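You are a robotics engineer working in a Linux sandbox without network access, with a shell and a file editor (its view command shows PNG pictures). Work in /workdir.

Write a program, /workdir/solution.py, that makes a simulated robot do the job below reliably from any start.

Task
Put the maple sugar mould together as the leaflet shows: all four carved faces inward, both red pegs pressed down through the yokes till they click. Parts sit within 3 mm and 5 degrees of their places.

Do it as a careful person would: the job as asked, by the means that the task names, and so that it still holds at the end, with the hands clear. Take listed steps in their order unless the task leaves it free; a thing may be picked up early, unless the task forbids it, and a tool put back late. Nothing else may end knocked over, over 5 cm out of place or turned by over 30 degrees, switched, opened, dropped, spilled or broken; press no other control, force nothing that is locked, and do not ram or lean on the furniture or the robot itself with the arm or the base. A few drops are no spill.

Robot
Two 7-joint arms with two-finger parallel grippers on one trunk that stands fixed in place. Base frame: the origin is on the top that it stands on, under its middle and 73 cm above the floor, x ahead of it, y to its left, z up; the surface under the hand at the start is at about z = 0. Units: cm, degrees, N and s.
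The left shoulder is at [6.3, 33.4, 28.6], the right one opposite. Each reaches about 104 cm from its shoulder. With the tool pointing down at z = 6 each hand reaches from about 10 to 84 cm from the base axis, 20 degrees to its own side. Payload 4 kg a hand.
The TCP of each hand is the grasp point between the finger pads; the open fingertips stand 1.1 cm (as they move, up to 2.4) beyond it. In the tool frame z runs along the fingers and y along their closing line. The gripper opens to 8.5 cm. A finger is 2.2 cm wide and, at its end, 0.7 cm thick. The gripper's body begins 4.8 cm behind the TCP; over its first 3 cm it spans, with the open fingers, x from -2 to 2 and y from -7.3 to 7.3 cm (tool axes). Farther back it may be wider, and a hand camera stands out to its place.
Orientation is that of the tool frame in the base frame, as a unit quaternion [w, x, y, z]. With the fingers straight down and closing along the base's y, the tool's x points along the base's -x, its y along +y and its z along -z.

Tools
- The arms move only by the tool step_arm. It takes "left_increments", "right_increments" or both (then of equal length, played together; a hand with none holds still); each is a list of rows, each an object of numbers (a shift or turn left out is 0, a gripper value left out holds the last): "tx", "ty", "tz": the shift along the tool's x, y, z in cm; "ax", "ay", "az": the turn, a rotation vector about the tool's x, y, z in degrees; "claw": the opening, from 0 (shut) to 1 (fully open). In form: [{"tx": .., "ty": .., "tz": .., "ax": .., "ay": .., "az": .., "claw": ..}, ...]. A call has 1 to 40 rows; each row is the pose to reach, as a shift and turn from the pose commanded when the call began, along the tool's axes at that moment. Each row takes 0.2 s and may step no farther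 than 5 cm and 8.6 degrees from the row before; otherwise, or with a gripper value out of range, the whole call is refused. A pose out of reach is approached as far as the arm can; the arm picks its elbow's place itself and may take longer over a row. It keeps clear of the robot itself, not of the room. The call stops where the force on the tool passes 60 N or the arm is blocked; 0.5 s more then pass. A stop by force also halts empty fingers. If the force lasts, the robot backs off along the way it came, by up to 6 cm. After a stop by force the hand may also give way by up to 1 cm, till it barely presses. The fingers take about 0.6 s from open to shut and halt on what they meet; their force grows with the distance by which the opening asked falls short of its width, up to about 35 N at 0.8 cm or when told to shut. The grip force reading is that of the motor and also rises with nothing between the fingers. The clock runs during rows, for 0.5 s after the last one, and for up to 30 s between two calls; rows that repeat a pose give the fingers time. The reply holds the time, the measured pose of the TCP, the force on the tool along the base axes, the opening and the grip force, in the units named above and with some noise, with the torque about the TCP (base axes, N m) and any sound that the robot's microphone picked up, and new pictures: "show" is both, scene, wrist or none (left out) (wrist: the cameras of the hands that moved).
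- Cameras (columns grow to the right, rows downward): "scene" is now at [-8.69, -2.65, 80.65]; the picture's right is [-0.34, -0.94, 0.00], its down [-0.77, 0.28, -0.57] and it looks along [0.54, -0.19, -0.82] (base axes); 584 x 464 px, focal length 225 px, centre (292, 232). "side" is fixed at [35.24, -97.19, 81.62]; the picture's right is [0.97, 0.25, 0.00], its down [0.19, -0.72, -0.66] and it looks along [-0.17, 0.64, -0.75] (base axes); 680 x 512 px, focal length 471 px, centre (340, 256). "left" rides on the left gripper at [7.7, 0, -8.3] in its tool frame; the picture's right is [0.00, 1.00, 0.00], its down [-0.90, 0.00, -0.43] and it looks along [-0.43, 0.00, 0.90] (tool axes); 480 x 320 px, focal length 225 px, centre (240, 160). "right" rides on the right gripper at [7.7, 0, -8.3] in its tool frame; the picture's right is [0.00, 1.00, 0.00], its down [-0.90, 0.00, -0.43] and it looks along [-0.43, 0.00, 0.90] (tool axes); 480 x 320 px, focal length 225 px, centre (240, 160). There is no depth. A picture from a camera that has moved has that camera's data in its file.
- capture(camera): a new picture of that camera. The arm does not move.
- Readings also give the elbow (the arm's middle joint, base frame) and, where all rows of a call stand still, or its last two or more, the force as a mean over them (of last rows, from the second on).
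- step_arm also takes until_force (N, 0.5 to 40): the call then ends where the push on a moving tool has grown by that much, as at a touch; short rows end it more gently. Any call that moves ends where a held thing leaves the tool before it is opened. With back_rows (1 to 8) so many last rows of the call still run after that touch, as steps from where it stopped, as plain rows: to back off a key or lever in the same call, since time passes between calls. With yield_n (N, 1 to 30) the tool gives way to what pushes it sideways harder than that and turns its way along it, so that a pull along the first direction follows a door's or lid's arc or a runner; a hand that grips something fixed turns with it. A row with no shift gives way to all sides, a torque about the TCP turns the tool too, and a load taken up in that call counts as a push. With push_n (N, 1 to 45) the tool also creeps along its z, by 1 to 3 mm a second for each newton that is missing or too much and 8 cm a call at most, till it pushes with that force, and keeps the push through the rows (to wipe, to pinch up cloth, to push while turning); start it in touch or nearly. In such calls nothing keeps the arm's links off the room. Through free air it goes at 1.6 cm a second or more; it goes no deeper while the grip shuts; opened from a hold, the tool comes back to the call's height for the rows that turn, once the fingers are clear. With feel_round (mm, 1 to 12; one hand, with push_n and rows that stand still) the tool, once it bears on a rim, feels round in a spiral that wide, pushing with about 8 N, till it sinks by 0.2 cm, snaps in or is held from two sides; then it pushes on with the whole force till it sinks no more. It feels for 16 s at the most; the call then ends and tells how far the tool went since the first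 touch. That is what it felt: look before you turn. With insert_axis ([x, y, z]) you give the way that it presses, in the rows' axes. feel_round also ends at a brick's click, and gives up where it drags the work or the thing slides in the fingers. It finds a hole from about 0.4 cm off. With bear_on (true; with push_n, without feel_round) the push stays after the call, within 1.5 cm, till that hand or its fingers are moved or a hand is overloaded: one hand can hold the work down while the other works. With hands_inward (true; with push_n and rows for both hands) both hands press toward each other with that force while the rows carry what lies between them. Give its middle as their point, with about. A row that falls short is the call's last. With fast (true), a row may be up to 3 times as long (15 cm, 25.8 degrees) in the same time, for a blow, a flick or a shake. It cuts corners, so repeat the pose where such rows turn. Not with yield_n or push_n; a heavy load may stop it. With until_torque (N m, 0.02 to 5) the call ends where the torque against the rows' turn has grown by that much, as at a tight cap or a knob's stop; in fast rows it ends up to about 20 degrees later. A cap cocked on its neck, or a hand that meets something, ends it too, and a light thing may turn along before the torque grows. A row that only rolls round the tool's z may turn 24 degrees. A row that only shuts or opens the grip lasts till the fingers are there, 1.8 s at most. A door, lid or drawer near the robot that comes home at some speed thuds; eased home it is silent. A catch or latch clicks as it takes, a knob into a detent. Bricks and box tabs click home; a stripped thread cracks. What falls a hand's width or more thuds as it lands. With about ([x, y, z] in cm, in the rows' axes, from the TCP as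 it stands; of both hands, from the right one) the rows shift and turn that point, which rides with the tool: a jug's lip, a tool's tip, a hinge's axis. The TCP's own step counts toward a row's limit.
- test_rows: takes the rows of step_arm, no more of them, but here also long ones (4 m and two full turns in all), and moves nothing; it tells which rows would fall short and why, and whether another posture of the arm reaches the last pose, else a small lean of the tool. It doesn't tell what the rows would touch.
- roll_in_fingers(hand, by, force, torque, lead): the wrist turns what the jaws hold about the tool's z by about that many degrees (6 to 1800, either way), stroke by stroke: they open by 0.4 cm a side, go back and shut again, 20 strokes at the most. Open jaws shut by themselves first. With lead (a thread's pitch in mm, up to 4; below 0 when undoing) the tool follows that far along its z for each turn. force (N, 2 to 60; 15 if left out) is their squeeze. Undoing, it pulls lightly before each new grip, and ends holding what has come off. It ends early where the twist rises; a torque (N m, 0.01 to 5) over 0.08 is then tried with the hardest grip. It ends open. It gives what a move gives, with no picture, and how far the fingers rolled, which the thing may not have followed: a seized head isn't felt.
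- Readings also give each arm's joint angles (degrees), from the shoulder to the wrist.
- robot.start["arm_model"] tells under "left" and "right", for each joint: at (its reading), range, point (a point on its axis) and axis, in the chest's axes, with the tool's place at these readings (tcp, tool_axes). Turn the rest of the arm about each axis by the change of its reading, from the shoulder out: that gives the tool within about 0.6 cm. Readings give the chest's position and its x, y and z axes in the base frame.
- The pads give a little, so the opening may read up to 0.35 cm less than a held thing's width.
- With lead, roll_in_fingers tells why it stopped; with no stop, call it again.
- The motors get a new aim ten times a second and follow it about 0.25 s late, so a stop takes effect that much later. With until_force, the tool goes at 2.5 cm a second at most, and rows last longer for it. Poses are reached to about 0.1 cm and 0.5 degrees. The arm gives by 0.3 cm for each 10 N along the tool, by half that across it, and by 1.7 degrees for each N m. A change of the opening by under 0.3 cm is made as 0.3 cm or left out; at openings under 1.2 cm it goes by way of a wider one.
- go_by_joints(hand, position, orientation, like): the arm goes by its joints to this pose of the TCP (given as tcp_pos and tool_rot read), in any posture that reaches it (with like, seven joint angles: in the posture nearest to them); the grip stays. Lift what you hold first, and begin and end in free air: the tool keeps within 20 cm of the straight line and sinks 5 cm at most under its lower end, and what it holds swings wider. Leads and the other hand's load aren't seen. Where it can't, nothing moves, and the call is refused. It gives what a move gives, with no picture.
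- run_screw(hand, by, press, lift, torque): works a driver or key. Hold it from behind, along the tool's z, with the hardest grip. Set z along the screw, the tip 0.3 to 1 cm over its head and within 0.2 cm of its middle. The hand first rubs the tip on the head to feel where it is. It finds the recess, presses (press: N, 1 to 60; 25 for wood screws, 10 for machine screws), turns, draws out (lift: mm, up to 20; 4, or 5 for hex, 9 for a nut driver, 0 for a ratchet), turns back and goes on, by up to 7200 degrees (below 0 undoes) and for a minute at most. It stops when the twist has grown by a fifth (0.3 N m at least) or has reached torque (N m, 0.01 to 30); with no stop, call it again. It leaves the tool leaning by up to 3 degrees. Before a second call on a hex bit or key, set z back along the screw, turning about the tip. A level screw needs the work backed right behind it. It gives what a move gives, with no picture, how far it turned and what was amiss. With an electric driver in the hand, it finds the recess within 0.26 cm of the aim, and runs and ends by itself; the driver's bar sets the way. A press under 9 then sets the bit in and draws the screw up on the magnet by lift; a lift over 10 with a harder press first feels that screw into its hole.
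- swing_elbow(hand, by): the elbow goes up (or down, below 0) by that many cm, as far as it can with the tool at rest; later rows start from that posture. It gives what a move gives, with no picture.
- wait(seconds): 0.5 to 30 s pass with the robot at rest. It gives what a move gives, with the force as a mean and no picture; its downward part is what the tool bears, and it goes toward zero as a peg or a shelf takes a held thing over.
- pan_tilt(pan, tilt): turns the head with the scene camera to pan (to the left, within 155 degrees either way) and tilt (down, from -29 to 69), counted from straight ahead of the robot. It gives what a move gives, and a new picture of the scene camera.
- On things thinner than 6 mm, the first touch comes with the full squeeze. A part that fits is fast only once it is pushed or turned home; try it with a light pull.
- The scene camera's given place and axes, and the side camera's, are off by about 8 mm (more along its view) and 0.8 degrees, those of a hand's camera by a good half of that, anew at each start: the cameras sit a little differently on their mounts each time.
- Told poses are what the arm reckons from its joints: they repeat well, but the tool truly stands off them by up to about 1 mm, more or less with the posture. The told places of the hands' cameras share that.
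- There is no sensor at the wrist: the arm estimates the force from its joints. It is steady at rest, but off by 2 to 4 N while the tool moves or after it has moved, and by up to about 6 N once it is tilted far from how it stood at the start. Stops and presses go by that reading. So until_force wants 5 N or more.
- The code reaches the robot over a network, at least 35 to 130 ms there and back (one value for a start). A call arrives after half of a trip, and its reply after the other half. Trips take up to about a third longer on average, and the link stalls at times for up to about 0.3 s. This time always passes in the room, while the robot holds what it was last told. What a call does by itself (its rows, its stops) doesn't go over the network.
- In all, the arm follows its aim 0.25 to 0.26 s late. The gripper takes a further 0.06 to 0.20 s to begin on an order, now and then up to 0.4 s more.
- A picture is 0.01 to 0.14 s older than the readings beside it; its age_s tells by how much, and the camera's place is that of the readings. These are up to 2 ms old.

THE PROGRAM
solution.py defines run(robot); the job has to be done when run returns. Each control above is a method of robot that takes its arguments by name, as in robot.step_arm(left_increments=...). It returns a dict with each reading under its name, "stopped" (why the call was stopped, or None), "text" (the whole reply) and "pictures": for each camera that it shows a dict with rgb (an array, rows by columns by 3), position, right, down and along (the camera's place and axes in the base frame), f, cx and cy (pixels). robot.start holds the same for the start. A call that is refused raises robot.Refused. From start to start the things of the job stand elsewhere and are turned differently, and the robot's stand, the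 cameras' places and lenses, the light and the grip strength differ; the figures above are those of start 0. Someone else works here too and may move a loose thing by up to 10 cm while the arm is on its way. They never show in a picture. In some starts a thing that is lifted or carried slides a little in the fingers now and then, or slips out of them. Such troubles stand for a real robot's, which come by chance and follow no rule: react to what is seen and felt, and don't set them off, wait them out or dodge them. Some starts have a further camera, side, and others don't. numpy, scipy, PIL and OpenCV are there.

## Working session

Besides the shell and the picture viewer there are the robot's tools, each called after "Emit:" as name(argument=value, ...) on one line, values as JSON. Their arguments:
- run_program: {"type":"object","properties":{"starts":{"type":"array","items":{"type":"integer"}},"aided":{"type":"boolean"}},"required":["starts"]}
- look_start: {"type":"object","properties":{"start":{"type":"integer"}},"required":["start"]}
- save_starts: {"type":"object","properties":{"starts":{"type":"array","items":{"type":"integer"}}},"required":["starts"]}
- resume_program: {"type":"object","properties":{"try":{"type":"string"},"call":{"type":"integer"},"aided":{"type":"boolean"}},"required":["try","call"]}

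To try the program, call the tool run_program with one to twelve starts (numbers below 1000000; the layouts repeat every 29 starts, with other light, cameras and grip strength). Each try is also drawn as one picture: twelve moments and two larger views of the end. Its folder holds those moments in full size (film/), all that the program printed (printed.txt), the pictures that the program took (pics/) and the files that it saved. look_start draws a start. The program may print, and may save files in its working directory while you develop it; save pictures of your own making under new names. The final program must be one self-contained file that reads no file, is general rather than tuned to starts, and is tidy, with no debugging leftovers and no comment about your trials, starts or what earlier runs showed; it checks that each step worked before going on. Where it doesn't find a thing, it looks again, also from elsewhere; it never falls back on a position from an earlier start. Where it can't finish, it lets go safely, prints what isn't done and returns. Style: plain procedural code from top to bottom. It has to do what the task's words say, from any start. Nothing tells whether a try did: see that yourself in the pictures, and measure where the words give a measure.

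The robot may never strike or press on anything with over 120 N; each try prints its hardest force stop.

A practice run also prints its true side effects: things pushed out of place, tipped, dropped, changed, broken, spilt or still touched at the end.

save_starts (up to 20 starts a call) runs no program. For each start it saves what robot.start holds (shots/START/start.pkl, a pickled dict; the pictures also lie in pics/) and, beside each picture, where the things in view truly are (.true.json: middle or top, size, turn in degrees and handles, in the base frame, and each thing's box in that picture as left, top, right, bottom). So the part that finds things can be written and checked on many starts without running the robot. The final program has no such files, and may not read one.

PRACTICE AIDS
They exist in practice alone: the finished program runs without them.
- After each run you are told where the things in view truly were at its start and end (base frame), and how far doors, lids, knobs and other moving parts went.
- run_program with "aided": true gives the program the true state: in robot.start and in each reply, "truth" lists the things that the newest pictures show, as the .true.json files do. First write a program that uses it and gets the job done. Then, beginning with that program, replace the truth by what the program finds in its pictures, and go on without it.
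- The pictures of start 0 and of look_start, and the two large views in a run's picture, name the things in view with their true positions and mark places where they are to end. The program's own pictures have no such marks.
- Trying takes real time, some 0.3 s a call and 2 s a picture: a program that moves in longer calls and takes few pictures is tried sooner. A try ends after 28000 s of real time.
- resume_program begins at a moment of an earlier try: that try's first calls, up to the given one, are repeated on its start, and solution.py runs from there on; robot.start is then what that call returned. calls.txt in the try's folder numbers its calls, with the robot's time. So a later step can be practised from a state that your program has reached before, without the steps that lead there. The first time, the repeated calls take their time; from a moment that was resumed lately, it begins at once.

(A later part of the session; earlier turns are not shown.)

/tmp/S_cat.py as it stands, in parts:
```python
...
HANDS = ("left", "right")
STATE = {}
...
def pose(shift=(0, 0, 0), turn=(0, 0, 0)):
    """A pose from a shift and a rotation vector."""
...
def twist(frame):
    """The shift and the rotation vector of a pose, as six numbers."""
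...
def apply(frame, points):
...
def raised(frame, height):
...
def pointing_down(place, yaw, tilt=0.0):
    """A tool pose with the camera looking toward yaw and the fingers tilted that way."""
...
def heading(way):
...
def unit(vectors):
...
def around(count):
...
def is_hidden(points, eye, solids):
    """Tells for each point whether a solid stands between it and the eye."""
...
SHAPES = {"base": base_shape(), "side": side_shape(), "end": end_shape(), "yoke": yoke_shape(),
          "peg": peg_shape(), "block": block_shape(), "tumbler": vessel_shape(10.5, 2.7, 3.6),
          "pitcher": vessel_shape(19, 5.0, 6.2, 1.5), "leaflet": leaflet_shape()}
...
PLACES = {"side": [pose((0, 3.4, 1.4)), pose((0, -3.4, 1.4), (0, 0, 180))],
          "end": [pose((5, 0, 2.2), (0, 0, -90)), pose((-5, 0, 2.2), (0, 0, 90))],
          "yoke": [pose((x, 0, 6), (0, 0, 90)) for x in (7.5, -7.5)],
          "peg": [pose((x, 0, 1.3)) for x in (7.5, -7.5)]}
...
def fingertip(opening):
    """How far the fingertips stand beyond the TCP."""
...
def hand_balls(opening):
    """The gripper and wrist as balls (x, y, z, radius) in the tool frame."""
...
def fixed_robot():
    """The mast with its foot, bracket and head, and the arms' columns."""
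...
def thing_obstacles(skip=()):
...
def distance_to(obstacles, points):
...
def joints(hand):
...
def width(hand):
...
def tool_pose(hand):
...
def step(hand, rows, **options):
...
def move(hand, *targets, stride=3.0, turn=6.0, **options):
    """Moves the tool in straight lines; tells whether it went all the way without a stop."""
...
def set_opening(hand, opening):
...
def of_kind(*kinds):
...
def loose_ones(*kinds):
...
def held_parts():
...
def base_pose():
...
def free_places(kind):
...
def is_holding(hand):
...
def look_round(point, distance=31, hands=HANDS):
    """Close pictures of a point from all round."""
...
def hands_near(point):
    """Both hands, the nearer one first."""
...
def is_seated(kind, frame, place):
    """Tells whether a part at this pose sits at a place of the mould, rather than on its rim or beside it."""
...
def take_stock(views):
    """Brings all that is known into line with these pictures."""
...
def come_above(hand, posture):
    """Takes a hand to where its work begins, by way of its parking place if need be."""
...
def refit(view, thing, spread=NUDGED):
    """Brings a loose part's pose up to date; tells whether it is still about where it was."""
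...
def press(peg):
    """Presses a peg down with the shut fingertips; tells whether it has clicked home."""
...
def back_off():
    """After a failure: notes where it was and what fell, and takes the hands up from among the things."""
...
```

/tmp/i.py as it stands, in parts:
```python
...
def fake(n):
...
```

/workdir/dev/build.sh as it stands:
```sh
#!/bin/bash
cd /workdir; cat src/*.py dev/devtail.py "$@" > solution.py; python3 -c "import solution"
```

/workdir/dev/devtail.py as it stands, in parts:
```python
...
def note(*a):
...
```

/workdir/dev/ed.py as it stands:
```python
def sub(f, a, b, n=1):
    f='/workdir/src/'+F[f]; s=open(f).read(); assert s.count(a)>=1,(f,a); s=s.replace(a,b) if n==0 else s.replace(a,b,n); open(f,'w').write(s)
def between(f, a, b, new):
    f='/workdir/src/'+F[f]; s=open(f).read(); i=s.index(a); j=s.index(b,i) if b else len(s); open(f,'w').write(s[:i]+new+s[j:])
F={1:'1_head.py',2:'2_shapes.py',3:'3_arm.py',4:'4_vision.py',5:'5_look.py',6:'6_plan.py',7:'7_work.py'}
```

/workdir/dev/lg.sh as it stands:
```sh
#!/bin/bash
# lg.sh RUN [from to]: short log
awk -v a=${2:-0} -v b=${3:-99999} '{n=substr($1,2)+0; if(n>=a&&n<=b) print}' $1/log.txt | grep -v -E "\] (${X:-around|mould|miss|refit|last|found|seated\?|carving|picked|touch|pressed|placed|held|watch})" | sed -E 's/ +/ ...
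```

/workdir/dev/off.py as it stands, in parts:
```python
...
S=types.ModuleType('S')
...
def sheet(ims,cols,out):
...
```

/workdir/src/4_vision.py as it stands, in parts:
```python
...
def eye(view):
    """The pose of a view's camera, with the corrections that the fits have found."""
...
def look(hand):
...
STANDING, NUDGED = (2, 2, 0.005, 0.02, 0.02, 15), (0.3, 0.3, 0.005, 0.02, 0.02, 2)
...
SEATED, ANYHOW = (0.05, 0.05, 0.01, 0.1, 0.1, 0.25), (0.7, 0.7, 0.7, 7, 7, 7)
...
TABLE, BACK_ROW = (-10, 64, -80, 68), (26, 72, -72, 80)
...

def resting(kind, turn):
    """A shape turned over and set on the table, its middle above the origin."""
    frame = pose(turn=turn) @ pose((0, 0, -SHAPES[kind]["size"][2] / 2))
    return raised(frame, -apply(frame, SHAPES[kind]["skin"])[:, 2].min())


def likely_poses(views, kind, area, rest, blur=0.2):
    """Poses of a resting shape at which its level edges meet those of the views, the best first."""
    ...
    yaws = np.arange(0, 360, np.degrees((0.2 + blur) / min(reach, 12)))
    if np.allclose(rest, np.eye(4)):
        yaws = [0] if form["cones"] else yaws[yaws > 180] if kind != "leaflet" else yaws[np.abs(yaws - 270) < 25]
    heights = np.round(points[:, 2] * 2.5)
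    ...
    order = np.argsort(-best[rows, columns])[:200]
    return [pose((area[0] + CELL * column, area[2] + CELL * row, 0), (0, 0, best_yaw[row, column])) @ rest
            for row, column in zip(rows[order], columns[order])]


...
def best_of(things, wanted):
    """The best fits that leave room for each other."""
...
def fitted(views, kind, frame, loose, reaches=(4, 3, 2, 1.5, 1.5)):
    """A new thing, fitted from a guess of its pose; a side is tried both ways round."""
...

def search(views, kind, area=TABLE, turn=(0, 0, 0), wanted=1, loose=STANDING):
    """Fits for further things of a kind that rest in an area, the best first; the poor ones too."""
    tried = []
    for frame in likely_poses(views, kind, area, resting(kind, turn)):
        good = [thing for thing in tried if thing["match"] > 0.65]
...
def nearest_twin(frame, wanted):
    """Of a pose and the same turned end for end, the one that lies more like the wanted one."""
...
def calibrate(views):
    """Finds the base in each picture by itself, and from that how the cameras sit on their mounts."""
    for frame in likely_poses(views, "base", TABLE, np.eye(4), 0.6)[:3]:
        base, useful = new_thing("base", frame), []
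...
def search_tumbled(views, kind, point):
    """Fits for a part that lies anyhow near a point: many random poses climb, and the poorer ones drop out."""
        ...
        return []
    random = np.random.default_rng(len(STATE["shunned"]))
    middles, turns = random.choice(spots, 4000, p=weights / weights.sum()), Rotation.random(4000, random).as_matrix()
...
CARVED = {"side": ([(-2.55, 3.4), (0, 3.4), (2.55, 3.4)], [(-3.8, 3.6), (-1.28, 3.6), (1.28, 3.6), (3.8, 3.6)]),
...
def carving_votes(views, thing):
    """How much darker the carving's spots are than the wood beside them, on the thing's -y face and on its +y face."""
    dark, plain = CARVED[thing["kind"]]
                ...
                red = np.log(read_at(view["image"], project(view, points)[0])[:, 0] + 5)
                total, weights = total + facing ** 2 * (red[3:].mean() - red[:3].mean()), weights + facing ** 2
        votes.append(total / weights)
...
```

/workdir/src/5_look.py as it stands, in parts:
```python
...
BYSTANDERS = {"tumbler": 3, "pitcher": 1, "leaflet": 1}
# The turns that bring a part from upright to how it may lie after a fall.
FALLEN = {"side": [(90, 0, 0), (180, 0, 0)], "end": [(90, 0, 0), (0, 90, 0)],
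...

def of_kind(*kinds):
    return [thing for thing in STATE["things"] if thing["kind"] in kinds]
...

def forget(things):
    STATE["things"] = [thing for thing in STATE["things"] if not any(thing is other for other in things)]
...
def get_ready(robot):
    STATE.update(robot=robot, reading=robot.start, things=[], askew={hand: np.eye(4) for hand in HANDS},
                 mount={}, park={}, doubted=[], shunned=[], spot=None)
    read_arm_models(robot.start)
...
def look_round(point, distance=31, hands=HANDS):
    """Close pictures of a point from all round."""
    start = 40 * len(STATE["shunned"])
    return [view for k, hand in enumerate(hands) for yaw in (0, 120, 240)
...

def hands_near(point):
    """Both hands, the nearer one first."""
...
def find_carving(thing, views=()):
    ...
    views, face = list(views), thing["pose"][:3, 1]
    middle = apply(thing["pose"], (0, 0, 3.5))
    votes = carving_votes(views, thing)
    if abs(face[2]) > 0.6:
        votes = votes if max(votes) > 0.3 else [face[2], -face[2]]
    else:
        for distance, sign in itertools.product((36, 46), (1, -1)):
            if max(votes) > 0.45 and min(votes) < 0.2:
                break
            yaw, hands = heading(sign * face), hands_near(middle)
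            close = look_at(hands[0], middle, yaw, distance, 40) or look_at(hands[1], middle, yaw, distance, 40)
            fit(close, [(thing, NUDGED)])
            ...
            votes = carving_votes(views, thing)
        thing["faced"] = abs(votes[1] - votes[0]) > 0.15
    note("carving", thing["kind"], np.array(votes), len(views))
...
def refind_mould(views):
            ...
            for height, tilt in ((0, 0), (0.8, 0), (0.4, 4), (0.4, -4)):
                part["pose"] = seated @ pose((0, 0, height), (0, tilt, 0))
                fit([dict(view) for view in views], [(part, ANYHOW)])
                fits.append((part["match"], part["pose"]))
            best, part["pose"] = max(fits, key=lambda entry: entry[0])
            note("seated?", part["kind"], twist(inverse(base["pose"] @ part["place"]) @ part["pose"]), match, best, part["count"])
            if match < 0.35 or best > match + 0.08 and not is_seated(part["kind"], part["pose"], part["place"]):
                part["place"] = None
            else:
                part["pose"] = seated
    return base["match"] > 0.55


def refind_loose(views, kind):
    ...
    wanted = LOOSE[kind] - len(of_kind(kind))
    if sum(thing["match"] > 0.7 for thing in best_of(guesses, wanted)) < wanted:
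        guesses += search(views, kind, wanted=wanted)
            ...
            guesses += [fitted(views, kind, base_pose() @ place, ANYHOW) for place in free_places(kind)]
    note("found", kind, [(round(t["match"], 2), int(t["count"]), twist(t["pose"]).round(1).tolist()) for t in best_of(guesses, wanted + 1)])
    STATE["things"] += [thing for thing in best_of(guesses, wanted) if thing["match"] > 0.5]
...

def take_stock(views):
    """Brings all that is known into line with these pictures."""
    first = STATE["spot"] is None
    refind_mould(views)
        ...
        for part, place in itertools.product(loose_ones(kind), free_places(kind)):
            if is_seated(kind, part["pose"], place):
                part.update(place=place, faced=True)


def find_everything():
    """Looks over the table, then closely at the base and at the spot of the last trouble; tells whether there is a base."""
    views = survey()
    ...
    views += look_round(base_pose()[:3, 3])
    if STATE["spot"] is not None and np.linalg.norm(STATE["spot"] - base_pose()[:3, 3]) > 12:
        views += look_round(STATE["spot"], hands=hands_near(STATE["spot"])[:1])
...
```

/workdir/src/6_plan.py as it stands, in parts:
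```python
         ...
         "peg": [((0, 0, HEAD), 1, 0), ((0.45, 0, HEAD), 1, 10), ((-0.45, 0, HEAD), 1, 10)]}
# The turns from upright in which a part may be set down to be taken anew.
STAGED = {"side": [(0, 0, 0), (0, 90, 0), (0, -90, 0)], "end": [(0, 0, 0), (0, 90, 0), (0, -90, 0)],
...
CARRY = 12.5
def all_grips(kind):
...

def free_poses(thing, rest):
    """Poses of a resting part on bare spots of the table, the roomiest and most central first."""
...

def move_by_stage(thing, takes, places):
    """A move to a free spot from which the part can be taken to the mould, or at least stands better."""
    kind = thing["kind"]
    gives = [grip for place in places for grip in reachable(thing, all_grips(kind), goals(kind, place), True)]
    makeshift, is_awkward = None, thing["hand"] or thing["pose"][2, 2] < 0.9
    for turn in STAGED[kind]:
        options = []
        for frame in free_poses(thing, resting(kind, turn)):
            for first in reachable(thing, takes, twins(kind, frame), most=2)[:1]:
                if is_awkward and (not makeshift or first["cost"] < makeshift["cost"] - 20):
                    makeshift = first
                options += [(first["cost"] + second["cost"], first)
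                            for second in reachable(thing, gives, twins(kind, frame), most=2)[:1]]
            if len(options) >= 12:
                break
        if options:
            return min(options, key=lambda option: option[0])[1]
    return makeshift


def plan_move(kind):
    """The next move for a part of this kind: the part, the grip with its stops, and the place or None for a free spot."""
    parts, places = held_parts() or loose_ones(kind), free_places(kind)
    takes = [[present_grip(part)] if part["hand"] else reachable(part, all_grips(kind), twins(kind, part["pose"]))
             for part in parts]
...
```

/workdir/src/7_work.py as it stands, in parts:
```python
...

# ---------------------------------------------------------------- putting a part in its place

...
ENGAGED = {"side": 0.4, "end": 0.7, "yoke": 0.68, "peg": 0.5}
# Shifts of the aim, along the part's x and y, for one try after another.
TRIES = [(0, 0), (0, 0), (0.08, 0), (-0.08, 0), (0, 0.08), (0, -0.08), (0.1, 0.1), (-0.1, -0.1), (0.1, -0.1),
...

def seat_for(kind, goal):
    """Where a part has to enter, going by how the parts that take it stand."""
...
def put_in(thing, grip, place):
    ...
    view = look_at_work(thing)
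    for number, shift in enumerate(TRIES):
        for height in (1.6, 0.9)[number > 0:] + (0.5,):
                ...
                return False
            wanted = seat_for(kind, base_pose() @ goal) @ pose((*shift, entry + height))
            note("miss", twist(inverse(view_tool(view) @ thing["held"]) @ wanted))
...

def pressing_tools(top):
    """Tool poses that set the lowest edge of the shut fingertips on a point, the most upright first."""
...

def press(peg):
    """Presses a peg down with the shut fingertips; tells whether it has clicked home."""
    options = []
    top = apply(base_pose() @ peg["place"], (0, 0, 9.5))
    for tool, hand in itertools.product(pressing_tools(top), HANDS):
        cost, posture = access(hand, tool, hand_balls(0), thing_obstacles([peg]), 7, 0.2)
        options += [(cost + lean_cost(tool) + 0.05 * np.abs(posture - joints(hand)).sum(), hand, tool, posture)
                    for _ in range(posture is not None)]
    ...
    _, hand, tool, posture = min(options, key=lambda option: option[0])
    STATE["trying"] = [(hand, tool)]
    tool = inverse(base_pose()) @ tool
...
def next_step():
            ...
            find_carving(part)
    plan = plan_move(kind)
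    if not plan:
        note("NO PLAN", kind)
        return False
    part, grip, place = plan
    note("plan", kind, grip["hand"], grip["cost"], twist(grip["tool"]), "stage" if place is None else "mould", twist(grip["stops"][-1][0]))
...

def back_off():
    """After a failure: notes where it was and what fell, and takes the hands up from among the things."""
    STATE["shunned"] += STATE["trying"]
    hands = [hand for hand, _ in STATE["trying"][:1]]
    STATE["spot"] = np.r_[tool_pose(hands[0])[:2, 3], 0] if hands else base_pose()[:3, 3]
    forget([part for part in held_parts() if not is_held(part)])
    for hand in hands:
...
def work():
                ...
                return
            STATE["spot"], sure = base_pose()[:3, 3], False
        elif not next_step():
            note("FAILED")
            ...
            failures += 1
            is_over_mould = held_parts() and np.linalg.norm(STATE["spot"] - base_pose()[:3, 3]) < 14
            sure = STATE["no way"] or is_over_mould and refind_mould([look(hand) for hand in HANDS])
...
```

```bash
cd /workdir; for s in 10 12 7 5 1 24; do echo == $s; X=zzz dev/lg.sh runs/011_start$s | awk '/plan yoke/{f=1} /plan peg/{f=0} f' | grep "plan\|down\|SLID" | sed -E 's/([0-9]\.[0-9]{2})[0-9]/\1/g' | cut -c1-105; done
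```

```text
== 10
[200 423s] plan yoke left 22.25 [ -5.45 0. 3.18 0. 180. 0. ] mould [ 29.84 19.48 5.97 -0.01 0.00 104.09]
[218 472s] SLID [-0.07 -0.02 -0.12 0.00 4.12 0.06] 0.75 0.42 166.60 85
[228 480s] down 0 [-0.09 -0.00 1.08 -0.05 0.22 -0.7 ] 1.11 [-0.5 -0.1 0.7]
[238 487s] down 1 [-0.15 0.00 1.09 -0.09 0.29 -0.24] 1.12 [-0.6 -0.6 0.3]
[249 495s] down 2 [-0.03 -0.02 0.09 0.05 0.51 -0.03] 0.14 [-1.7 0.5 3.4]
[254 499s] plan yoke right 71.65 [ -5.88 0. 3.12 0. 165. 0. ] mould [ 15.21 15.83 5.95 0.05 -0.11 104.17]
[271 547s] SLID [-0.10 0.01 -0.07 -0.00 3.44 0.07] 0.79 0.79 263.60 1
[274 549s] SLID [-0.08 0.01 -0.02 0. 3.87 0.01] 0.77 0.62 231.20 85
[282 557s] SLID [ 0.17 0.00 0.08 0.00 -6.85 0.03] 0.75 0.42 202.50 85
[282 557s] down 0 [ 0.10 -0.00 0.67 -0.22 -6.83 -0.65] 1.34 [-1.3 -0.5 7.8]
[292 566s] down 1 [ 0.08 -0.04 1.04 0.04 -0.08 -0.35] 1.05 [-1.7 -0.7 1.3]
[302 573s] down 2 [ 0.11 -0.03 1.01 -0.19 0.49 -0.34] 1.06 [-2.5 -0.3 2.4]
[312 580s] down 3 [-0.11 0.01 1.01 -0.17 0.08 -0.11] 1.02 [-1. 0.2 0.4]
[322 587s] down 4 [ 0.05 0.08 1.02 -0.17 0.23 -0.20] 1.05 [-0.9 -0.5 0. ]
[332 595s] down 5 [ 0.12 -0.18 1.02 -0.18 0.14 -0.74] 1.04 [-1.1 -0.6 1.5]
[342 602s] down 6 [ 0.16 0.01 0.99 0.01 -0.07 -0.64] 1.00 [-0.2 -0.2 0.9]
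[353 611s] SLID [ 0.27 0.01 0.04 -0.00 -7.80 -0.05] 0.75 0.40 186.40 85
[353 611s] down 7 [-0.01 -0.05 0.64 -0.30 -7.48 -0.14 ] 1.38 [-1.4 -1. 6.6]
[363 620s] down 8 [ 0.13 -0.06 1.05 0.15 -0.22 -0.06] 1.07 [-0.8 0.1 1.2]
[374 629s] down 9 [-0.01 -0.01 0.03 -0.01 -0.11 0.07] 0.05 [-3.1 -0.6 4.3]
== 12
[205 416s] plan yoke right 29.16 [ -5.45 0. 3.18 -180. 0. 0. ] mould [15.80 -2.20 6.00 0.01 0.03 -8.35]
[232 463s] down 0 [ 0.00 -0.07 0.95 -0.09 -0.09 0.07] 0.97 [ 0.4 -1.5 0.9]
[242 470s] down 1 [ 0.01 -0.05 0.97 0.28 -0.28 0.11] 1.01 [ 0.8 -1.8 0.7]
[253 479s] SLID [-0.21 0. -0.01 -0.00 6.14 0.00] 0.82 0.29 262.20 85
[253 479s] down 2 [ 0.08 0.02 0.69 0.34 -6.47 0.37] 1.33 [-2.1 -0.5 8.5]
[264 490s] down 3 [-0.13 -0.00 -0.00 -0.07 -0.14 0.09] 0.01 [-1.4 -0.1 5.8]
[269 495s] plan yoke left 30.10 [ -5.45 0. 3.18 0. 180. 0. ] mould [ 13.70 -17.40 6. 0.01 0.04 -8.16]
[297 550s] down 0 [-0.05 -0.00 1.05 0.11 -0.1 -0.11 ] 1.06 [0. 0.3 1.9]
[300 552s] SLID [ 0.13 0.00 -0.12 -0.01 0.54 0.03] 0.76 0.76 246.80 1
[307 558s] down 1 [-0.01 0.02 1.13 0.14 -0.39 0.04] 1.17 [ 0.5 -0.3 1.1]
[318 567s] down 2 [ 0.05 0.03 0.09 -0.16 -0.04 -0.00] 0.10 [-1.6 0.4 5. ]
== 7
[207 468s] plan yoke left 22.71 [ 5.45 0. 3.18 -180. 0. 0. ] mould [ 25.68 12.11 6.01 -0.03 0.01 -75.34]
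[234 519s] down 0 [ 0.09 -0.03 1.01 -0.05 0.22 -0.29] 1.03 [-0.1 -1.1 0.6]
[244 531s] down 1 [ 0.15 -0.02 1.02 0.27 0.01 -0.74] 1.03 [-0.4 -1.1 -1. ]
[254 541s] down 2 [ 0.19 -0.04 1.01 -0.18 0.05 -0.78 ] 1.02 [-0.1 0.7 0.6]
[264 551s] down 3 [ 0.01 -0.05 1.03 -0.21 0.17 -0.72] 1.05 [-1.1 0.4 1.3]
[275 563s] down 4 [ 0.00 0.10 0.11 -0.25 0.40 -0.50] 0.15 [0.3 1.2 0.5]
[280 568s] plan yoke right 26.54 [ 5.45 0. 3.18 -180. 0. 0. ] mould [ 11.20 8.36 5.99 0.15 -0.08 104.62]
[310 627s] SLID [ 0.06 -0.03 0.01 -0.00 -2.13 0.09] 0.76 0.76 149.70 1
[310 627s] down 0 [ 0.01 -0.08 0.14 0.18 1.86 0.23] 0.32 [-2.3 -0.9 1. ]
== 5
[184 403s] plan yoke left 18.56 [ 5.45 0. 3.18 -180. 0. 0. ] mould [20.46 0.64 5.98 0.04 0.01 1.38 ]
[256 622s] plan yoke left 19.93 [ 5.45 0. 3.18 0. 180. 0. ] mould [20.40 0.67 5.99 0.06 0.00 1.48]
[285 688s] down 0 [-0.03 -0.02 -0.01 0.20 -0.12 -0.59] 0.00 [1.1 2.4 2.7]
[290 692s] plan yoke right 91.03 [ -1.15 -1.60 1.5 41.76 100.84 100.84 ] stage [ 20. -19.5 5.6 -69.28 69.
[311 754s] put down -0.02
[315 759s] plan yoke right 114.67 [ -6.29 0. 2.96 -173.86 0. -46.58] mould [ 20.1 15.65 6.01 -0.00 0.12 -
[332 805s] SLID [ 0.84 0.02 0.91 -0.03 1.03 0.19] 0.53 0.45 321.60 85
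[335 809s] SLID [ 0.12 0.03 -0.15 -0.03 -1.78 0.27] 0.68 0.68 330.50 1
[343 818s] SLID [-0.20 0.03 0.12 -0.04 5.00 0.28] 0.74 0.50 278.20 85
[343 818s] down 0 [ 0.13 -0.00 0.61 -0.31 -5.23 -0.16] 1.13 [-0.2 -1.2 6. ]
[353 828s] down 1 [-0.00 -0.08 0.97 -0.07 -0.66 -0.47] 1.04 [-0.6 -1.5 1.3]
[364 837s] SLID [-0.22 0.02 0.16 -0.05 5.77 0.28] 0.75 0.47 262.20 85
[364 837s] down 2 [ 0.14 -0.04 0.62 -0.10 -5.25 -0.38] 1.13 [ 0.2 -0.3 5.3]
[375 848s] down 3 [-0.01 0.02 -0.06 0.17 -0.08 0.16 ] -0.05 [-1.6 -1.5 1.4]
== 1
[192 417s] plan yoke left 21.25 [ 5.45 0. 3.18 -180. 0. 0. ] mould [28.38 10.23 5.99 -0.04 -0.06 57.66]
[210 463s] SLID [-0.00 0.02 -0.08 0.01 3.25 -0.03] 0.79 0.79 262.00 1
[220 470s] down 0 [ 0.03 0.07 1.02 0.19 0. -0.05] 1.03 [-1.9 1. 1.4]
[230 477s] down 1 [ 0.03 0.12 1.01 0.08 -0.20 -0.13] 1.03 [-1.7 1.4 -0.8]
[241 485s] down 2 [ 0.09 0.03 0.04 -0.44 -0.18 -0.10] 0.07 [-1.8 0.3 2. ]
[246 489s] plan yoke right 73.12 [ -5.88 0. 3.12 0. 165. 0. ] mould [ 15.65 18.32 5.97 0.08 0.01 -122.35]
[274 538s] SLID [ 0.09 -0.01 -0.07 0.00 -1.08 0.11] 0.77 0.77 256.50 1
[274 538s] down 0 [-0.05 0.00 0.52 0.14 -1.22 0.17 ] 0.64 [-0.6 1. -0.6]
== 24
[195 442s] plan yoke left 21.51 [ -5.45 0. 3.18 -180. 0. 0. ] mould [ 18.93 -11.82 6.00 -0.11 -0.1 -178.9
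[222 498s] down 0 [-0.04 -0.03 -0.02 -0.16 -0.10 -0.20] -0.00 [-0.3 -0.6 1.4]
[227 502s] plan yoke right 31.05 [ -5.45 0. 3.18 -180. 0. 0. ] mould [18.75 3.26 5.98 -0.06 0.07 0.96]
[246 561s] SLID [ 0.31 -0.01 0.00 -0.00 -7.77 -0.02 ] 0.69 0.24 259.40 85
[256 570s] down 0 [-0.03 -0.02 0.98 -0.03 -0.28 0.45] 1.01 [-1.1 0.9 1.1]
[266 578s] down 1 [-0.00 -0.03 0.97 -0.32 -0.27 0.04] 1.01 [0.1 0.8 0.1]
[277 587s] down 2 [ 0.03 0.05 -0.00 0.11 -0.03 0.53] 0.00 [-1.3 0.7 1.8]
```

```bash
cd /workdir/dev && export OMP_NUM_THREADS=1 && python3 - <<'E'
from ed import *
# carving
sub(4,'''"""How much darker the carving's spots are than the wood beside them, on the thing's -y face and on its +y face."""''',
'''"""Votes for the thing's -y face and its +y face: above 0 where dark carving shows, below where plain wood does."""''')
sub(4,'''                total, weights = total + facing ** 2 * (red[3:].mean() - red[:3].mean()), weights + facing ** 2''',
'''                total += facing ** 2 * (red[3:].mean() - red[:3].mean() - 0.22)
                weights += facing ** 2''')
sub(5,'votes = votes if max(votes) > 0.3 else [face[2], -face[2]]','votes = votes if abs(votes[1] - votes[0]) > 0.05 else [face[2], -face[2]]')
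sub(5,'if max(votes) > 0.45 and min(votes) < 0.2:','if max(votes) > 0.25 and min(votes) <= 0:')
sub(5,'''abs(votes[1] - votes[0]) > 0.15''','''abs(votes[1] - votes[0]) > 0.1''')
sub(5,'''                part["place"] = None
            else:
''','''                part["place"] = None
            elif part["kind"] in CARVED and np.diff(carving_votes(views, part)) > 0.3 and False:
                pass
            else:
''')
sub(5,'''            elif part["kind"] in CARVED and np.diff(carving_votes(views, part)) > 0.3 and False:
                pass
''','')
sub(5,'''                part["pose"] = seated
    return base''','''                part["pose"] = seated
                if part["kind"] in CARVED and carving_votes(views, part)[1] > 0.25:
                    note("FACES OUT", carving_votes(views, part))
                    part.update(pose=seated @ pose(turn=(0, 0, 180)), place=None)
    return base''')
sub(5,'''            if is_seated(kind, part["pose"], place):
                part.update(place=place, faced=True)
''','''            if is_seated(kind, part["pose"], place):
                part["pose"] = nearest_twin(part["pose"], base_pose() @ place)
                if kind not in CARVED or carving_votes(views, part)[1] < 0.2:
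                    part.update(place=place, faced=True)
''')
# general search
between(5,'# The turns that bring a part from upright','def of_kind','\n\n')
between(5,'    if sum(thing["match"] > 0.7 for thing in best_of','    note("found", kind','''
    def sure_ones():
        return [thing for thing in best_of(guesses, wanted) if thing["match"] > 0.75]

    if len(sure_ones()) < wanted:
        guesses += search(views, kind, wanted=wanted)
    if len(sure_ones()) < wanted and STATE["spots"] and kind in PLACES:
        guesses += [fitted(views, kind, base_pose() @ place, ANYHOW) for place in free_places(kind)]
        for point in STATE["spots"][-2:][::-1] + [base_pose()[:3, 3]]:
            known = sure_ones()
            if len(known) < wanted:
                STATE["things"] += known
                guesses += search_tumbled(views, kind, point)
                forget(known)
''')
sub(4,'def search(views, kind, area=TABLE, turn=(0, 0, 0), wanted=1, loose=STANDING):','def search(views, kind, area=TABLE, wanted=1, loose=STANDING):')
sub(4,'Fits for further things of a kind that rest in an area','Fits for further things of a kind that stand in an area')
sub(4,'likely_poses(views, kind, area, resting(kind, turn))','likely_poses(views, kind, area)')
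sub(4,'likely_poses(views, "base", TABLE, np.eye(4), 0.6)','likely_poses(views, "base", TABLE, 0.6)')
between(4,'def resting(','def likely_poses','')
sub(6,'def free_poses(','''def resting(kind, turn):
    """A shape turned over and set on the table, its middle above the origin."""
    frame = pose(turn=turn) @ pose((0, 0, -SHAPES[kind]["size"][2] / 2))
    return raised(frame, -lowest(kind, frame))


def free_poses(''')
between(4,'def likely_poses','    level = ','''def likely_poses(views, kind, area, blur=0.2):
    """Poses of a standing shape at which its level edges meet those of the views, the best first."""
    form = SHAPES[kind]
    points, ways, _ = form["edges"]
    hidden = sum(is_hidden(points, 15 * way + [0, 0, 45], form["solids"]) for way in around(6))
''')
sub(4,'''    if np.allclose(rest, np.eye(4)):
        yaws = [0]''','''    yaws = [0]''')
sub(4,'best_yaw[row, column])) @ rest','best_yaw[row, column]))')
sub(4,'rng(len(STATE["shunned"]))','rng(len(STATE["spots"]))')
sub(5,'shunned=[], spot=None)','shunned=[], spots=[])')
sub(5,'first = STATE["spot"] is None','first = not STATE["spots"]')
sub(5,'start = 40 * len(STATE["shunned"])','start = 40 * len(STATE["spots"])')
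between(5,'''    if STATE["spot"] is not None and np.linalg''','    take_stock(views)\n    for thing in loose_ones(*CARVED)','''    doubtful = [middle(part) * [1, 1, 0] for part in loose_ones(*PLACES) if is_fallen(part)]
    if any(len(of_kind(kind)) < 2 for kind in PLACES):
        doubtful += STATE["spots"][-1:]
    for spot in doubtful:
        if np.linalg.norm(spot - base_pose()[:3, 3]) > 12:
            views += look_round(spot, hands=hands_near(spot)[:1])
''')
sub(5,'then closely at the base and at the spot of the last trouble; tells whether there is a base.','then closely at the base and at what has fallen; tells whether there is a base.')
sub(5,'def forget(','''def middle(thing):
    return apply(thing["pose"], (0, 0, SHAPES[thing["kind"]]["size"][2] / 2))


def is_fallen(part):
    return part["pose"][2, 2] < 0.98 or part["pose"][2, 3] > 0.9


def forget(''')
sub(5,'''    middle = apply(thing["pose"], (0, 0, 3.5))
''','''    point = middle(thing)
''')
sub(5,'hands_near(middle)','hands_near(point)'); sub(5,'(hands[0], middle, yaw','(hands[0], point, yaw'); sub(5,'(hands[1], middle, yaw','(hands[1], point, yaw')
# planner
between(6,'# The turns from upright in which','CARRY = ','''# The turns from upright in which a part may be set down to be taken anew, the most useful first.
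STAGED = {"side": [(0, 0, 0), (0, 90, 0), (0, -90, 0), (90, 0, 0), (-90, 0, 0)],
          "end": [(0, 0, 0), (0, 90, 0), (0, -90, 0), (90, 0, 0), (-90, 0, 0)],
          "yoke": [(0, 0, 0), (0, 90, 0), (0, -90, 0), (90, 0, 0), (-90, 0, 0)], "peg": [(0, 85.5, 0)]}
''')
between(6,'def move_by_stage','def plan_move','''def move_by_stage(thing, takes, places):
    """A move to a free spot from which the part can be taken to the mould, or at least stands better."""
    kind = thing["kind"]
    gives = [grip for place in places for grip in reachable(thing, all_grips(kind), goals(kind, place), True)]
    makeshift = None
    for turn in STAGED[kind]:
        firsts, options = [], []
        for frame in free_poses(thing, resting(kind, turn)):
            for first in reachable(thing, takes, twins(kind, frame), most=2)[:1]:
                firsts.append(first)
                options += [(first["cost"] + second["cost"], first)
                            for second in reachable(thing, gives, twins(kind, frame), most=2)[:1]]
            if len(options) >= 12:
                break
        if options:
            return min(options, key=lambda option: option[0])[1]
        makeshift = makeshift or min(firsts, key=lambda grip: grip["cost"], default=None)
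    return makeshift if thing["hand"] or is_fallen(thing) else None


''')
sub(6,'''def plan_move(kind):
    """The next move for a part of this kind: the part, the grip with its stops, and the place or None for a free spot."""
    parts, places = held_parts() or loose_ones(kind), free_places(kind)
''','''def plan_move(kind, parts):
    """The next move for one of these parts: the part, the grip with its stops, and the place or None for a free spot."""
    places = free_places(kind)
''')
open('/workdir/src/6_plan.py','a').write('''

def touches(point, near, rise, tilts=(0, 15, -15, 30, -30), yaws=range(0, 360, 30)):
    """Ways to set the lowest edge of the shut fingertips on a point, the cheapest first: cost, hand, tool, posture."""
    options = []
    for tilt, yaw, hand in itertools.product(tilts, yaws, HANDS):
        tool = pointing_down(point, yaw, tilt) @ pose((-1.0 * np.sign(tilt), 0, -fingertip(0)))
        cost, posture = access(hand, tool, hand_balls(0), near, rise, 0.2)
        if posture is not None:
            options.append((cost + lean_cost(tool) + 0.05 * np.abs(posture - joints(hand)).sum(), hand, tool, posture))
    return sorted(options, key=lambda option: option[0])


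def plan_push(part):
    """A straight push that takes a part away from what hems it in: hand, tool pose, posture above it, and shift."""
    skin, centre = apply(part["pose"], SHAPES[part["kind"]]["skin"]), middle(part)
    near = thing_obstacles([part]) + fixed_robot()
    room, options = distance_to(near, skin).min(), []
    for way, length in itertools.product(around(24), (5, 9, 13)):
        rooms = distance_to(near, skin + np.linspace(0, length, 10)[:, None, None] * way).min(axis=1)
        x, y, _ = centre + length * way
        if rooms.min() > min(room, 0.3) - 0.3 and 4 < x < 44 and -62 < y < 52:
            skew = np.abs(way @ part["pose"][:3, :3]).max()
            options.append((min(rooms[-1], 7) - 0.15 * length + 4 * skew - 0.05 * np.hypot(x - 28, y / 2), way, length))
    for _, way, length in sorted(options, key=lambda option: -option[0])[:25]:
        lane = skin[np.abs(np.cross(way, skin - centre)[:, 2]) < 1.3]
        behind = ((lane - centre) @ way).min() - 1.9
        start = np.r_[(centre + behind * way)[:2], max(lane[:, 2].min(), 0) + 0.4]
        yaws, shift = heading(way) + np.arange(0, 360, 90), (length + 0.9) * way
        for _, hand, tool, posture in touches(start, thing_obstacles(), CARRY, yaws=yaws):
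            line = [pose(share * shift) @ tool for share in np.linspace(0, 1, 8)]
            if all(access(hand, stop, hand_balls(0), near, CARRY, 0.2)[0] < np.inf for stop in line[1:]):
                return hand, tool, posture, shift
    return None
''')
between(7,'def pressing_tools','    STATE["trying"] = [(hand, tool)]','''def press(peg):
    """Presses a peg down with the shut fingertips; tells whether it has clicked home."""
    options = touches(apply(base_pose() @ peg["place"], (0, 0, 9.5)), thing_obstacles([peg]), 7)
    if not options:
        return False
    _, hand, tool, posture = options[0]
''')
sub(7,'''# ---------------------------------------------------------------- putting a part in its place''','''def push_clear(part):
    """Pushes a part that can't be taken where it lies to where there is more room; tells whether there was a way."""
    plan = plan_push(part)
    if plan:
        hand, tool, posture, shift = plan
        note("PUSH", hand, twist(tool), shift)
        STATE["trying"] = [(hand, tool)]
        set_opening(hand, 0)
        if come_above(hand, posture) and refit(look(hand), part) and move(hand, tool, stride=0.6, until_force=8):
            move(hand, pose(shift) @ tool, stride=0.4, until_force=15)
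            move(hand, pose(-0.5 * unit(shift)) @ tool_pose(hand))
    return bool(plan)


# ---------------------------------------------------------------- putting a part in its place''')
between(7,'# Shifts of the aim','def seat_for','''# Changes of the aim for one try after another: along the part's x and y, and about its z.
TRIES = [(0, 0, 0), (0.08, 0, 0), (-0.08, 0, 0), (0, 0.07, 0), (0, -0.07, 0), (0.04, 0, 0.6), (-0.04, 0, -0.6),
         (0.1, 0.08, 0), (-0.1, -0.08, 0), (0.1, -0.08, 0), (-0.1, 0.08, 0), (0.18, 0, 0), (-0.18, 0, 0)]


''')
sub(7,'for number, shift in enumerate(TRIES):','for number, (x, y, yaw) in enumerate(TRIES):')
sub(7,'pose((*shift, entry + height))','pose((x, y, entry + height), (0, 0, yaw))')
sub(7,'''    plan = plan_move(kind)
    if not plan:
        note("NO PLAN", kind)
        return False
''','''    fallen = [part for part in loose_ones(kind) if is_fallen(part)]
    for parts in [held_parts()] if held_parts() else [[part] for part in fallen] + [loose_ones(kind)]:
        plan = plan_move(kind, parts)
        if plan:
            break
        note("NO PLAN", kind)
        if any(push_clear(part) for part in parts if not part["hand"]):
            break
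    if not plan:
        return False
''')
sub(7,'''    STATE["spot"] = np.r_[tool_pose(hands[0])[:2, 3], 0] if hands else base_pose()[:3, 3]
''','''    last = STATE["spots"][-1] if STATE["spots"] else base_pose()[:3, 3]
    STATE["spots"].append(np.r_[tool_pose(hands[0])[:2, 3], 0] if hands else last + 8 * around(5)[2 * len(STATE["spots"]) % 5])
''')
sub(7,'''            STATE["spot"], sure = base_pose()[:3, 3], False
''','''            back_off()
            sure = False
''')
sub(7,'STATE["spot"] - base_pose()','STATE["spots"][-1] - base_pose()')
E
grep -n '"spot"' ../src/*; cd ..; sed -i 's/S.plan_move(kind)/S.plan_move(kind,S.loose_ones(kind))/' /tmp/i.py; dev/build.sh; python3 -m pyflakes src/4_vision.py 2>&1 | head -1; cat src/*.py > /tmp/c.py; grep -n "middle" /tmp/c.py | cut -c1-120
```

```text
python3.13: No module named pyflakes
224:# The height of the middle of a peg's head, and how far a peg stands above its place till it is pressed.
986:def pose_merits(views, maps, kind, turns, middles):
987:    """How well a shape meets the strange marks of the views, for many turns and places of its middle."""
992:    edges, ways = points.astype(np.float32) @ turns + middles[:, None].astype(np.float32), ways.astype(np.float32) @
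993:    inner = 0.85 * edges + 0.15 * middles[:, None].astype(np.float32)
1005:    depth = np.maximum(-distance_to(solid_obstacles(middles.mean(axis=0)), edges), 0)
1024:    middles, turns = random.choice(spots, 4000, p=weights / weights.sum()), Rotation.random(4000, random).as_matrix
1028:        merits = pose_merits(views, maps, kind, turns, middles)
1030:        turns, middles, merits = turns[kept], middles[kept], merits[kept]
1033:            new = turns @ Rotation.from_rotvec(steps[:, 3:] * 1.6 / SHAPES[kind]["size"].max()).as_matrix(), middle
1038:            turns[better], middles[better], merits[better] = new[0][better], new[1][better], tried[better]
1041:        frame = pose(middles[index], Rotation.from_matrix(turns[index]).as_rotvec(degrees=True))
1062:        middle = np.average(spots[near].reshape(-1, 3), axis=0, weights=share[near].ravel() ** 4)
1063:        heads.append((score[tuple(cell)], middle))
1064:    return [middle for _, middle in sorted(heads, key=lambda head: -head[0])]
1068:    """The pose of a peg whose shaft points that way from the middle of its head; its y is level."""
1081:        middle, left, right = (read_at(view["image"], project(view, points + k * beside)[0]) for k in (0, 1, -1))
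1082:        stripe = np.sqrt(np.clip(((middle - left) * (middle - right)).sum(axis=2), 0, 1600))
1139:def middle(thing):
1229:    """Goes to the cheapest viewpoint that there is a way to, with the fingers out of the picture's middle."""
1274:    point = middle(thing)
1430:    doubtful = [middle(part) * [1, 1, 0] for part in loose_ones(*PLACES) if is_fallen(part)]
1554:    """A shape turned over and set on the table, its middle above the origin."""
1623:    skin, centre = apply(part["pose"], SHAPES[part["kind"]]["skin"]), middle(part)
```

```bash
cd /workdir && export OMP_NUM_THREADS=1 && sed -i -E 's/def middle\(/def middle_of(/; s/([ [])middle\((thing|part)\)/\1middle_of(\2)/g' src/*.py && dev/build.sh && cat > dev/lying.py <<'E'
# lying.py seed count : planner on parts that lie flat near where they stood
import sys;sys.path.insert(0,'/workdir/dev'); sys.path.insert(0,'/tmp')
from i import *
def setup(n,kind,rng):
    fake(n)
    for k in S.PLACES:
        if k==kind: break
        for t,pl in zip(S.of_kind(k),S.PLACES[k]): t['place']=pl; t['pose']=S.base_pose()@pl
    t=S.of_kind(kind)[rng.integers(2)]
    turn={'side':[(90,0,0),(-90,0,0)],'end':[(90,0,0),(-90,0,0),(90,0,0),(-90,0,0),(0,90,0)],'yoke':[(90,0,0),(90,0,0),(180,0,0)],'peg':[(0,85.5,0)]}[kind]
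    turn=turn[rng.integers(len(turn))]; p0=t['pose'][:3,3]*[1,1,0]
    for _ in range(500):
        share=rng.random()**3; c=p0+share*(S.base_pose()[:3,3]-p0)+np.r_[rng.normal(0,4.5,2),0]
        f=S.pose(c,(0,0,rng.uniform(0,360)))@S.resting(kind,turn)
        if S.distance_to(S.thing_obstacles([t])+S.fixed_robot(),S.apply(f,S.SHAPES[kind]['skin'])).min()>0.05: break
    t['pose']=f; return t,turn
def chain(t):
    out=[]; kind=t['kind']
    for _ in range(6):
        p=S.plan_move(kind,[t])
        if not p:
            q=S.plan_push(t)
            if not q: return out+['STUCK']
            out.append(f'push{q[0][0]}{np.linalg.norm(q[3]):.0f}'); t['pose']=S.pose(q[3]-0.9*S.unit(q[3]))@t['pose']; continue
        _,g,pl=p; tilt=[round(np.degrees(np.arccos(np.clip(-(s[0]@g['tool'])[2,2],-1,1)))) for s in g['stops']]
        t['pose']=g['stops'][-1][0]
        out.append(f"{g['hand'][0].upper()}{g['cost']:.0f}/{tilt[0]},{tilt[1]}"+(f'*{np.abs(t["pose"][2,:3]).argmax()}' if pl is None else ''))
        if pl is not None: return out
    return out+['LOOP']
if __name__=='__main__':
  for seed in range(int(sys.argv[1]),int(sys.argv[2])):
    rng=np.random.default_rng(seed); kind=list(S.PLACES)[seed%4]; n=rng.integers(29); t,turn=setup(n,kind,rng); t0=time.time(); c=S.middle_of(t)[:2].round()
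    print(seed,n,kind,turn[:2],c,' '.join(chain(t)),f'{time.time()-t0:.0f}s',flush=True)
E
cp /tmp/i.py dev/i.py; sed -i "s|sys.path.insert(0,'/tmp')||" dev/lying.py; (timeout 560 python3 dev/lying.py 0 24 > /tmp/o1 & timeout 560 python3 dev/lying.py 24 48 > /tmp/o2; wait); cat /tmp/o1 /tmp/o2
```

```text
0 24 side (-90, 0) [29. 20.] R92/30,60*0 R90/45,45 7s
1 13 end (-90, 0) [ 19. -18.] L0/0,0*1 R97/45,45*2 L3/0,0 15s
2 24 yoke (90, 0) [ 33. -50.] R98/45,45*0 L119/45,45 16s
3 23 peg (0, 85.5) [ 24. -23.] R172/56,30 2s
4 21 side (-90, 0) [39. 47.] L93/30,60*0 R91/60,30 6s
5 19 end (90, 0) [28. -7.] R90/30,60*2 R1/0,0 6s
6 12 yoke (90, 0) [ 37. -31.] pushr14 R99/45,45*0 L117/45,45 20s
7 27 peg (0, 85.5) [ 19. -34.] R110/50,50*0 L123/40,45 19s
8 20 side (90, 0) [20. 23.] L94/45,45*0 L93/60,30 4s
9 12 end (0, 90) [ 15. -25.] STUCK 3s
10 22 yoke (90, 0) [18. -3.] R96/30,60*0 L107/30,60 10s
11 3 peg (0, 85.5) [ 40. -41.] pushr10 R126/55,30 19s
12 17 side (-90, 0) [24. 52.] R109/45,45*0 L92/45,45 8s
13 25 end (0, 90) [ 19. -22.] R131/60,30 1s
14 4 yoke (90, 0) [ 11. -16.] R93/45,45*0 R117/30,60 18s
15 27 peg (0, 85.5) [ 17. -41.] R104/50,50*0 L123/40,45 24s
16 15 side (-90, 0) [32. 28.] L96/45,45*0 R92/45,45 11s
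17 21 end (90, 0) [  8. -16.] R93/30,60*2 R1/0,0 6s
18 25 yoke (90, 0) [ 39. -18.] L89/45,45*0 R116/30,60 14s
19 17 peg (0, 85.5) [34. -9.] R123/40,45 4s
20 25 side (90, 0) [10. 22.] R93/30,60*0 L93/45,45 8s
21 8 end (-90, 0) [ 27. -25.] pushl14 R95/60,30*2 R0/0,0 10s
22 22 yoke (90, 0) [ 30. -28.] L0/0,0*1 R92/45,45*0 L106/30,60 27s
23 1 peg (0, 85.5) [30. -1.] L113/40,45 2s
24 11 side (-90, 0) [29. 14.] R86/30,60*0 R93/60,30 7s
25 14 end (0, 90) [ 36. -25.] R96/60,30 1s
26 24 yoke (90, 0) [ 25. -34.] R94/45,45*0 L119/45,45 15s
27 0 peg (0, 85.5) [ 25. -27.] L6/5,5*0 R121/40,45 23s
28 19 side (90, 0) [28. 27.] R92/30,60*0 R92/60,30 7s
29 27 end (90, 0) [ 26. -40.] R92/45,45*2 L0/0,0 5s
30 3 yoke (180, 0) [ 14. -55.] R89/45,45*0 R107/30,60 15s
31 15 peg (0, 85.5) [ 42. -38.] R120/55,30 2s
32 25 side (-90, 0) [18. 23.] L93/30,60*0 R100/60,30 7s
33 25 end (-90, 0) [ 32. -14.] L0/0,0*1 L99/45,45*2 L0/0,0 13s
34 1 yoke (90, 0) [  5. -18.] L14/0,0*1 R99/30,60*0 L112/30,60 21s
35 2 peg (0, 85.5) [ 34. -20.] L9/4,5*0 L117/40,45 18s
36 11 side (90, 0) [26. 16.] L89/45,45*0 R93/60,30 6s
37 4 end (-90, 0) [ 30. -16.] L93/30,60*2 L0/0,0 5s
38 7 yoke (90, 0) [13. -1.] STUCK 6s
39 28 peg (0, 85.5) [31.  3.] R63/20,20*0 L111/40,45 22s
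40 16 side (90, 0) [25. 57.] L125/15,15*1 R94/45,45*0 R112/60,30 12s
41 19 end (0, 90) [ 21. -18.] L7/0,0*0 L90/45,45 7s
42 2 yoke (90, 0) [ 19. -14.] R96/30,60*0 R119/30,60 15s
43 14 peg (0, 85.5) [ 38. -44.] pushr14 R121/40,45 24s
44 19 side (-90, 0) [23. 33.] R6/0,0*1 L93/30,60*0 L97/45,45 12s
45 26 end (-90, 0) [24.  9.] R95/30,60*2 R0/0,0 5s
46 14 yoke (90, 0) [ 29. -23.] R91/30,60*0 L118/45,45 16s
47 2 peg (0, 85.5) [ 17. -25.] L13/5,5*0 L118/40,45 25s
```

```bash
cd /workdir && export OMP_NUM_THREADS=1 && cat > /tmp/st.py <<'E'
import sys;sys.path.insert(0,'/workdir/dev')
from lying import *
ims=[]
for seed in map(int,sys.argv[1:]):
    rng=np.random.default_rng(seed); kind=list(S.PLACES)[seed%4]; n=rng.integers(29); t,turn=setup(n,kind,rng)
    c=S.middle_of(t); x,y=np.meshgrid(np.arange(-25,25,.125),np.arange(-25,25,.125)); im=np.full(x.shape+(3,),255,np.uint8)
    for z,col in((1,200),(5,150),(9,90),(25,40)):
        P=np.dstack([c[0]-y,c[1]-x,x*0+z]); im[S.distance_to(S.thing_obstacles([t])+S.fixed_robot(),P)<0]=col
    for p in S.apply(t['pose'],S.SHAPES[kind]['skin'])-c: cv2.circle(im,(int(200-8*p[1]),int(200-8*p[0])),1,(0,0,255),-1)
    ims.append(im)
sheet(ims,min(3,len(ims)),'/tmp/a.png')
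E
python3 /tmp/st.py 9 38
```

```text
(no output)
```

View /tmp/a.png

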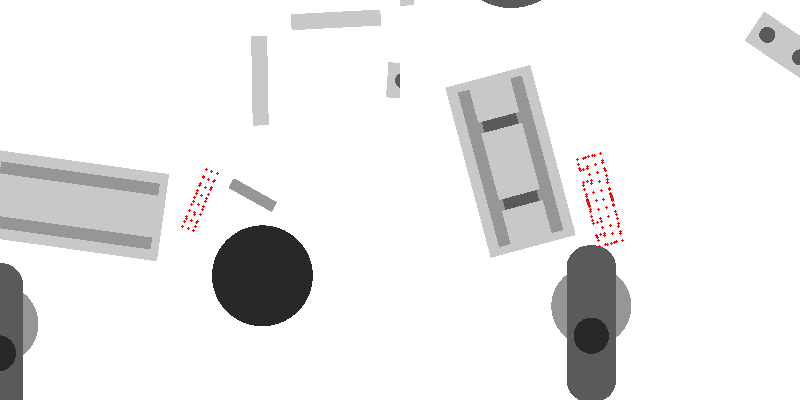

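```bash
cd /workdir && cat > dev/drops.py <<'E'


# ---- dev only: lets parts fall on purpose, to practise the recovery
STOP_AFTER = 14
FATE, DROPPED = {}, []
_move, _gbj, _pick, _law = move, go_by_joints, pick, look_at_work
def pick(thing, grip):
    if "rng" not in FATE: FATE["rng"] = np.random.default_rng(int(abs(STATE["robot"].start["left_tcp_pos"][0]) * 1000) + SALT)
    r = FATE["rng"]; FATE["how"] = None
    if r.random() < CHANCE[thing["kind"]] and DROPPED.count(thing["kind"]) < 1:
        FATE.update(how=r.choice(["lift", "travel", "above"], p=WHERE), z=(thing["pose"] @ grip["tool"])[2, 3] + r.uniform(4, 12), share=r.random(), n=r.integers(1, 4))
    return _pick(thing, grip)
def drop(hand):
    r = FATE["rng"]; part = held_parts()[0]; DROPPED.append(part["kind"]); how = FATE["how"]; FATE["how"] = None
    tilt = dict(ax=float(r.normal(0, 3).clip(-4, 4)), ay=float(r.normal(0, 3).clip(-4, 4)))
    if how == "above": tilt = {k: v * 0.3 for k, v in tilt.items()}
    step(hand, [tilt, {k: 2 * v for k, v in tilt.items()}])
    note("DROP left the tool", how, part["kind"], tool_pose(hand)[:3, 3])
    step(hand, [{"claw": min(1, (width(hand) + 1.5) / 8.5)}] * 5); step(hand, [{"claw": 0}] * 3)
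def move(hand, *targets, **k):
    if FATE.get("how") == "lift" and is_holding(hand) and targets[-1][2, 3] > FATE["z"]:
        _move(hand, raised(targets[-1], FATE["z"] - targets[-1][2, 3]), **k); drop(hand); return False
    return _move(hand, *targets, **k)
def go_by_joints(hand, posture, splits=2):
    if FATE.get("how") == "travel" and is_holding(hand) and splits == 2:
        _gbj(hand, joints(hand) + FATE["share"] * (posture - joints(hand)), 1); drop(hand); return False
    return _gbj(hand, posture, splits)
def look_at_work(thing, *a, **k):
    if FATE.get("how") == "above":
        FATE["n"] -= 1
        if FATE["n"] == 0: drop(thing["hand"])
    return _law(thing, *a, **k)
SALT, CHANCE, WHERE = 0, dict(side=0.5, end=0.5, yoke=0.5, peg=0.7), [0.45, 0.4, 0.15]
E
dev/build.sh dev/drops.py
```

```text
(no output)
```

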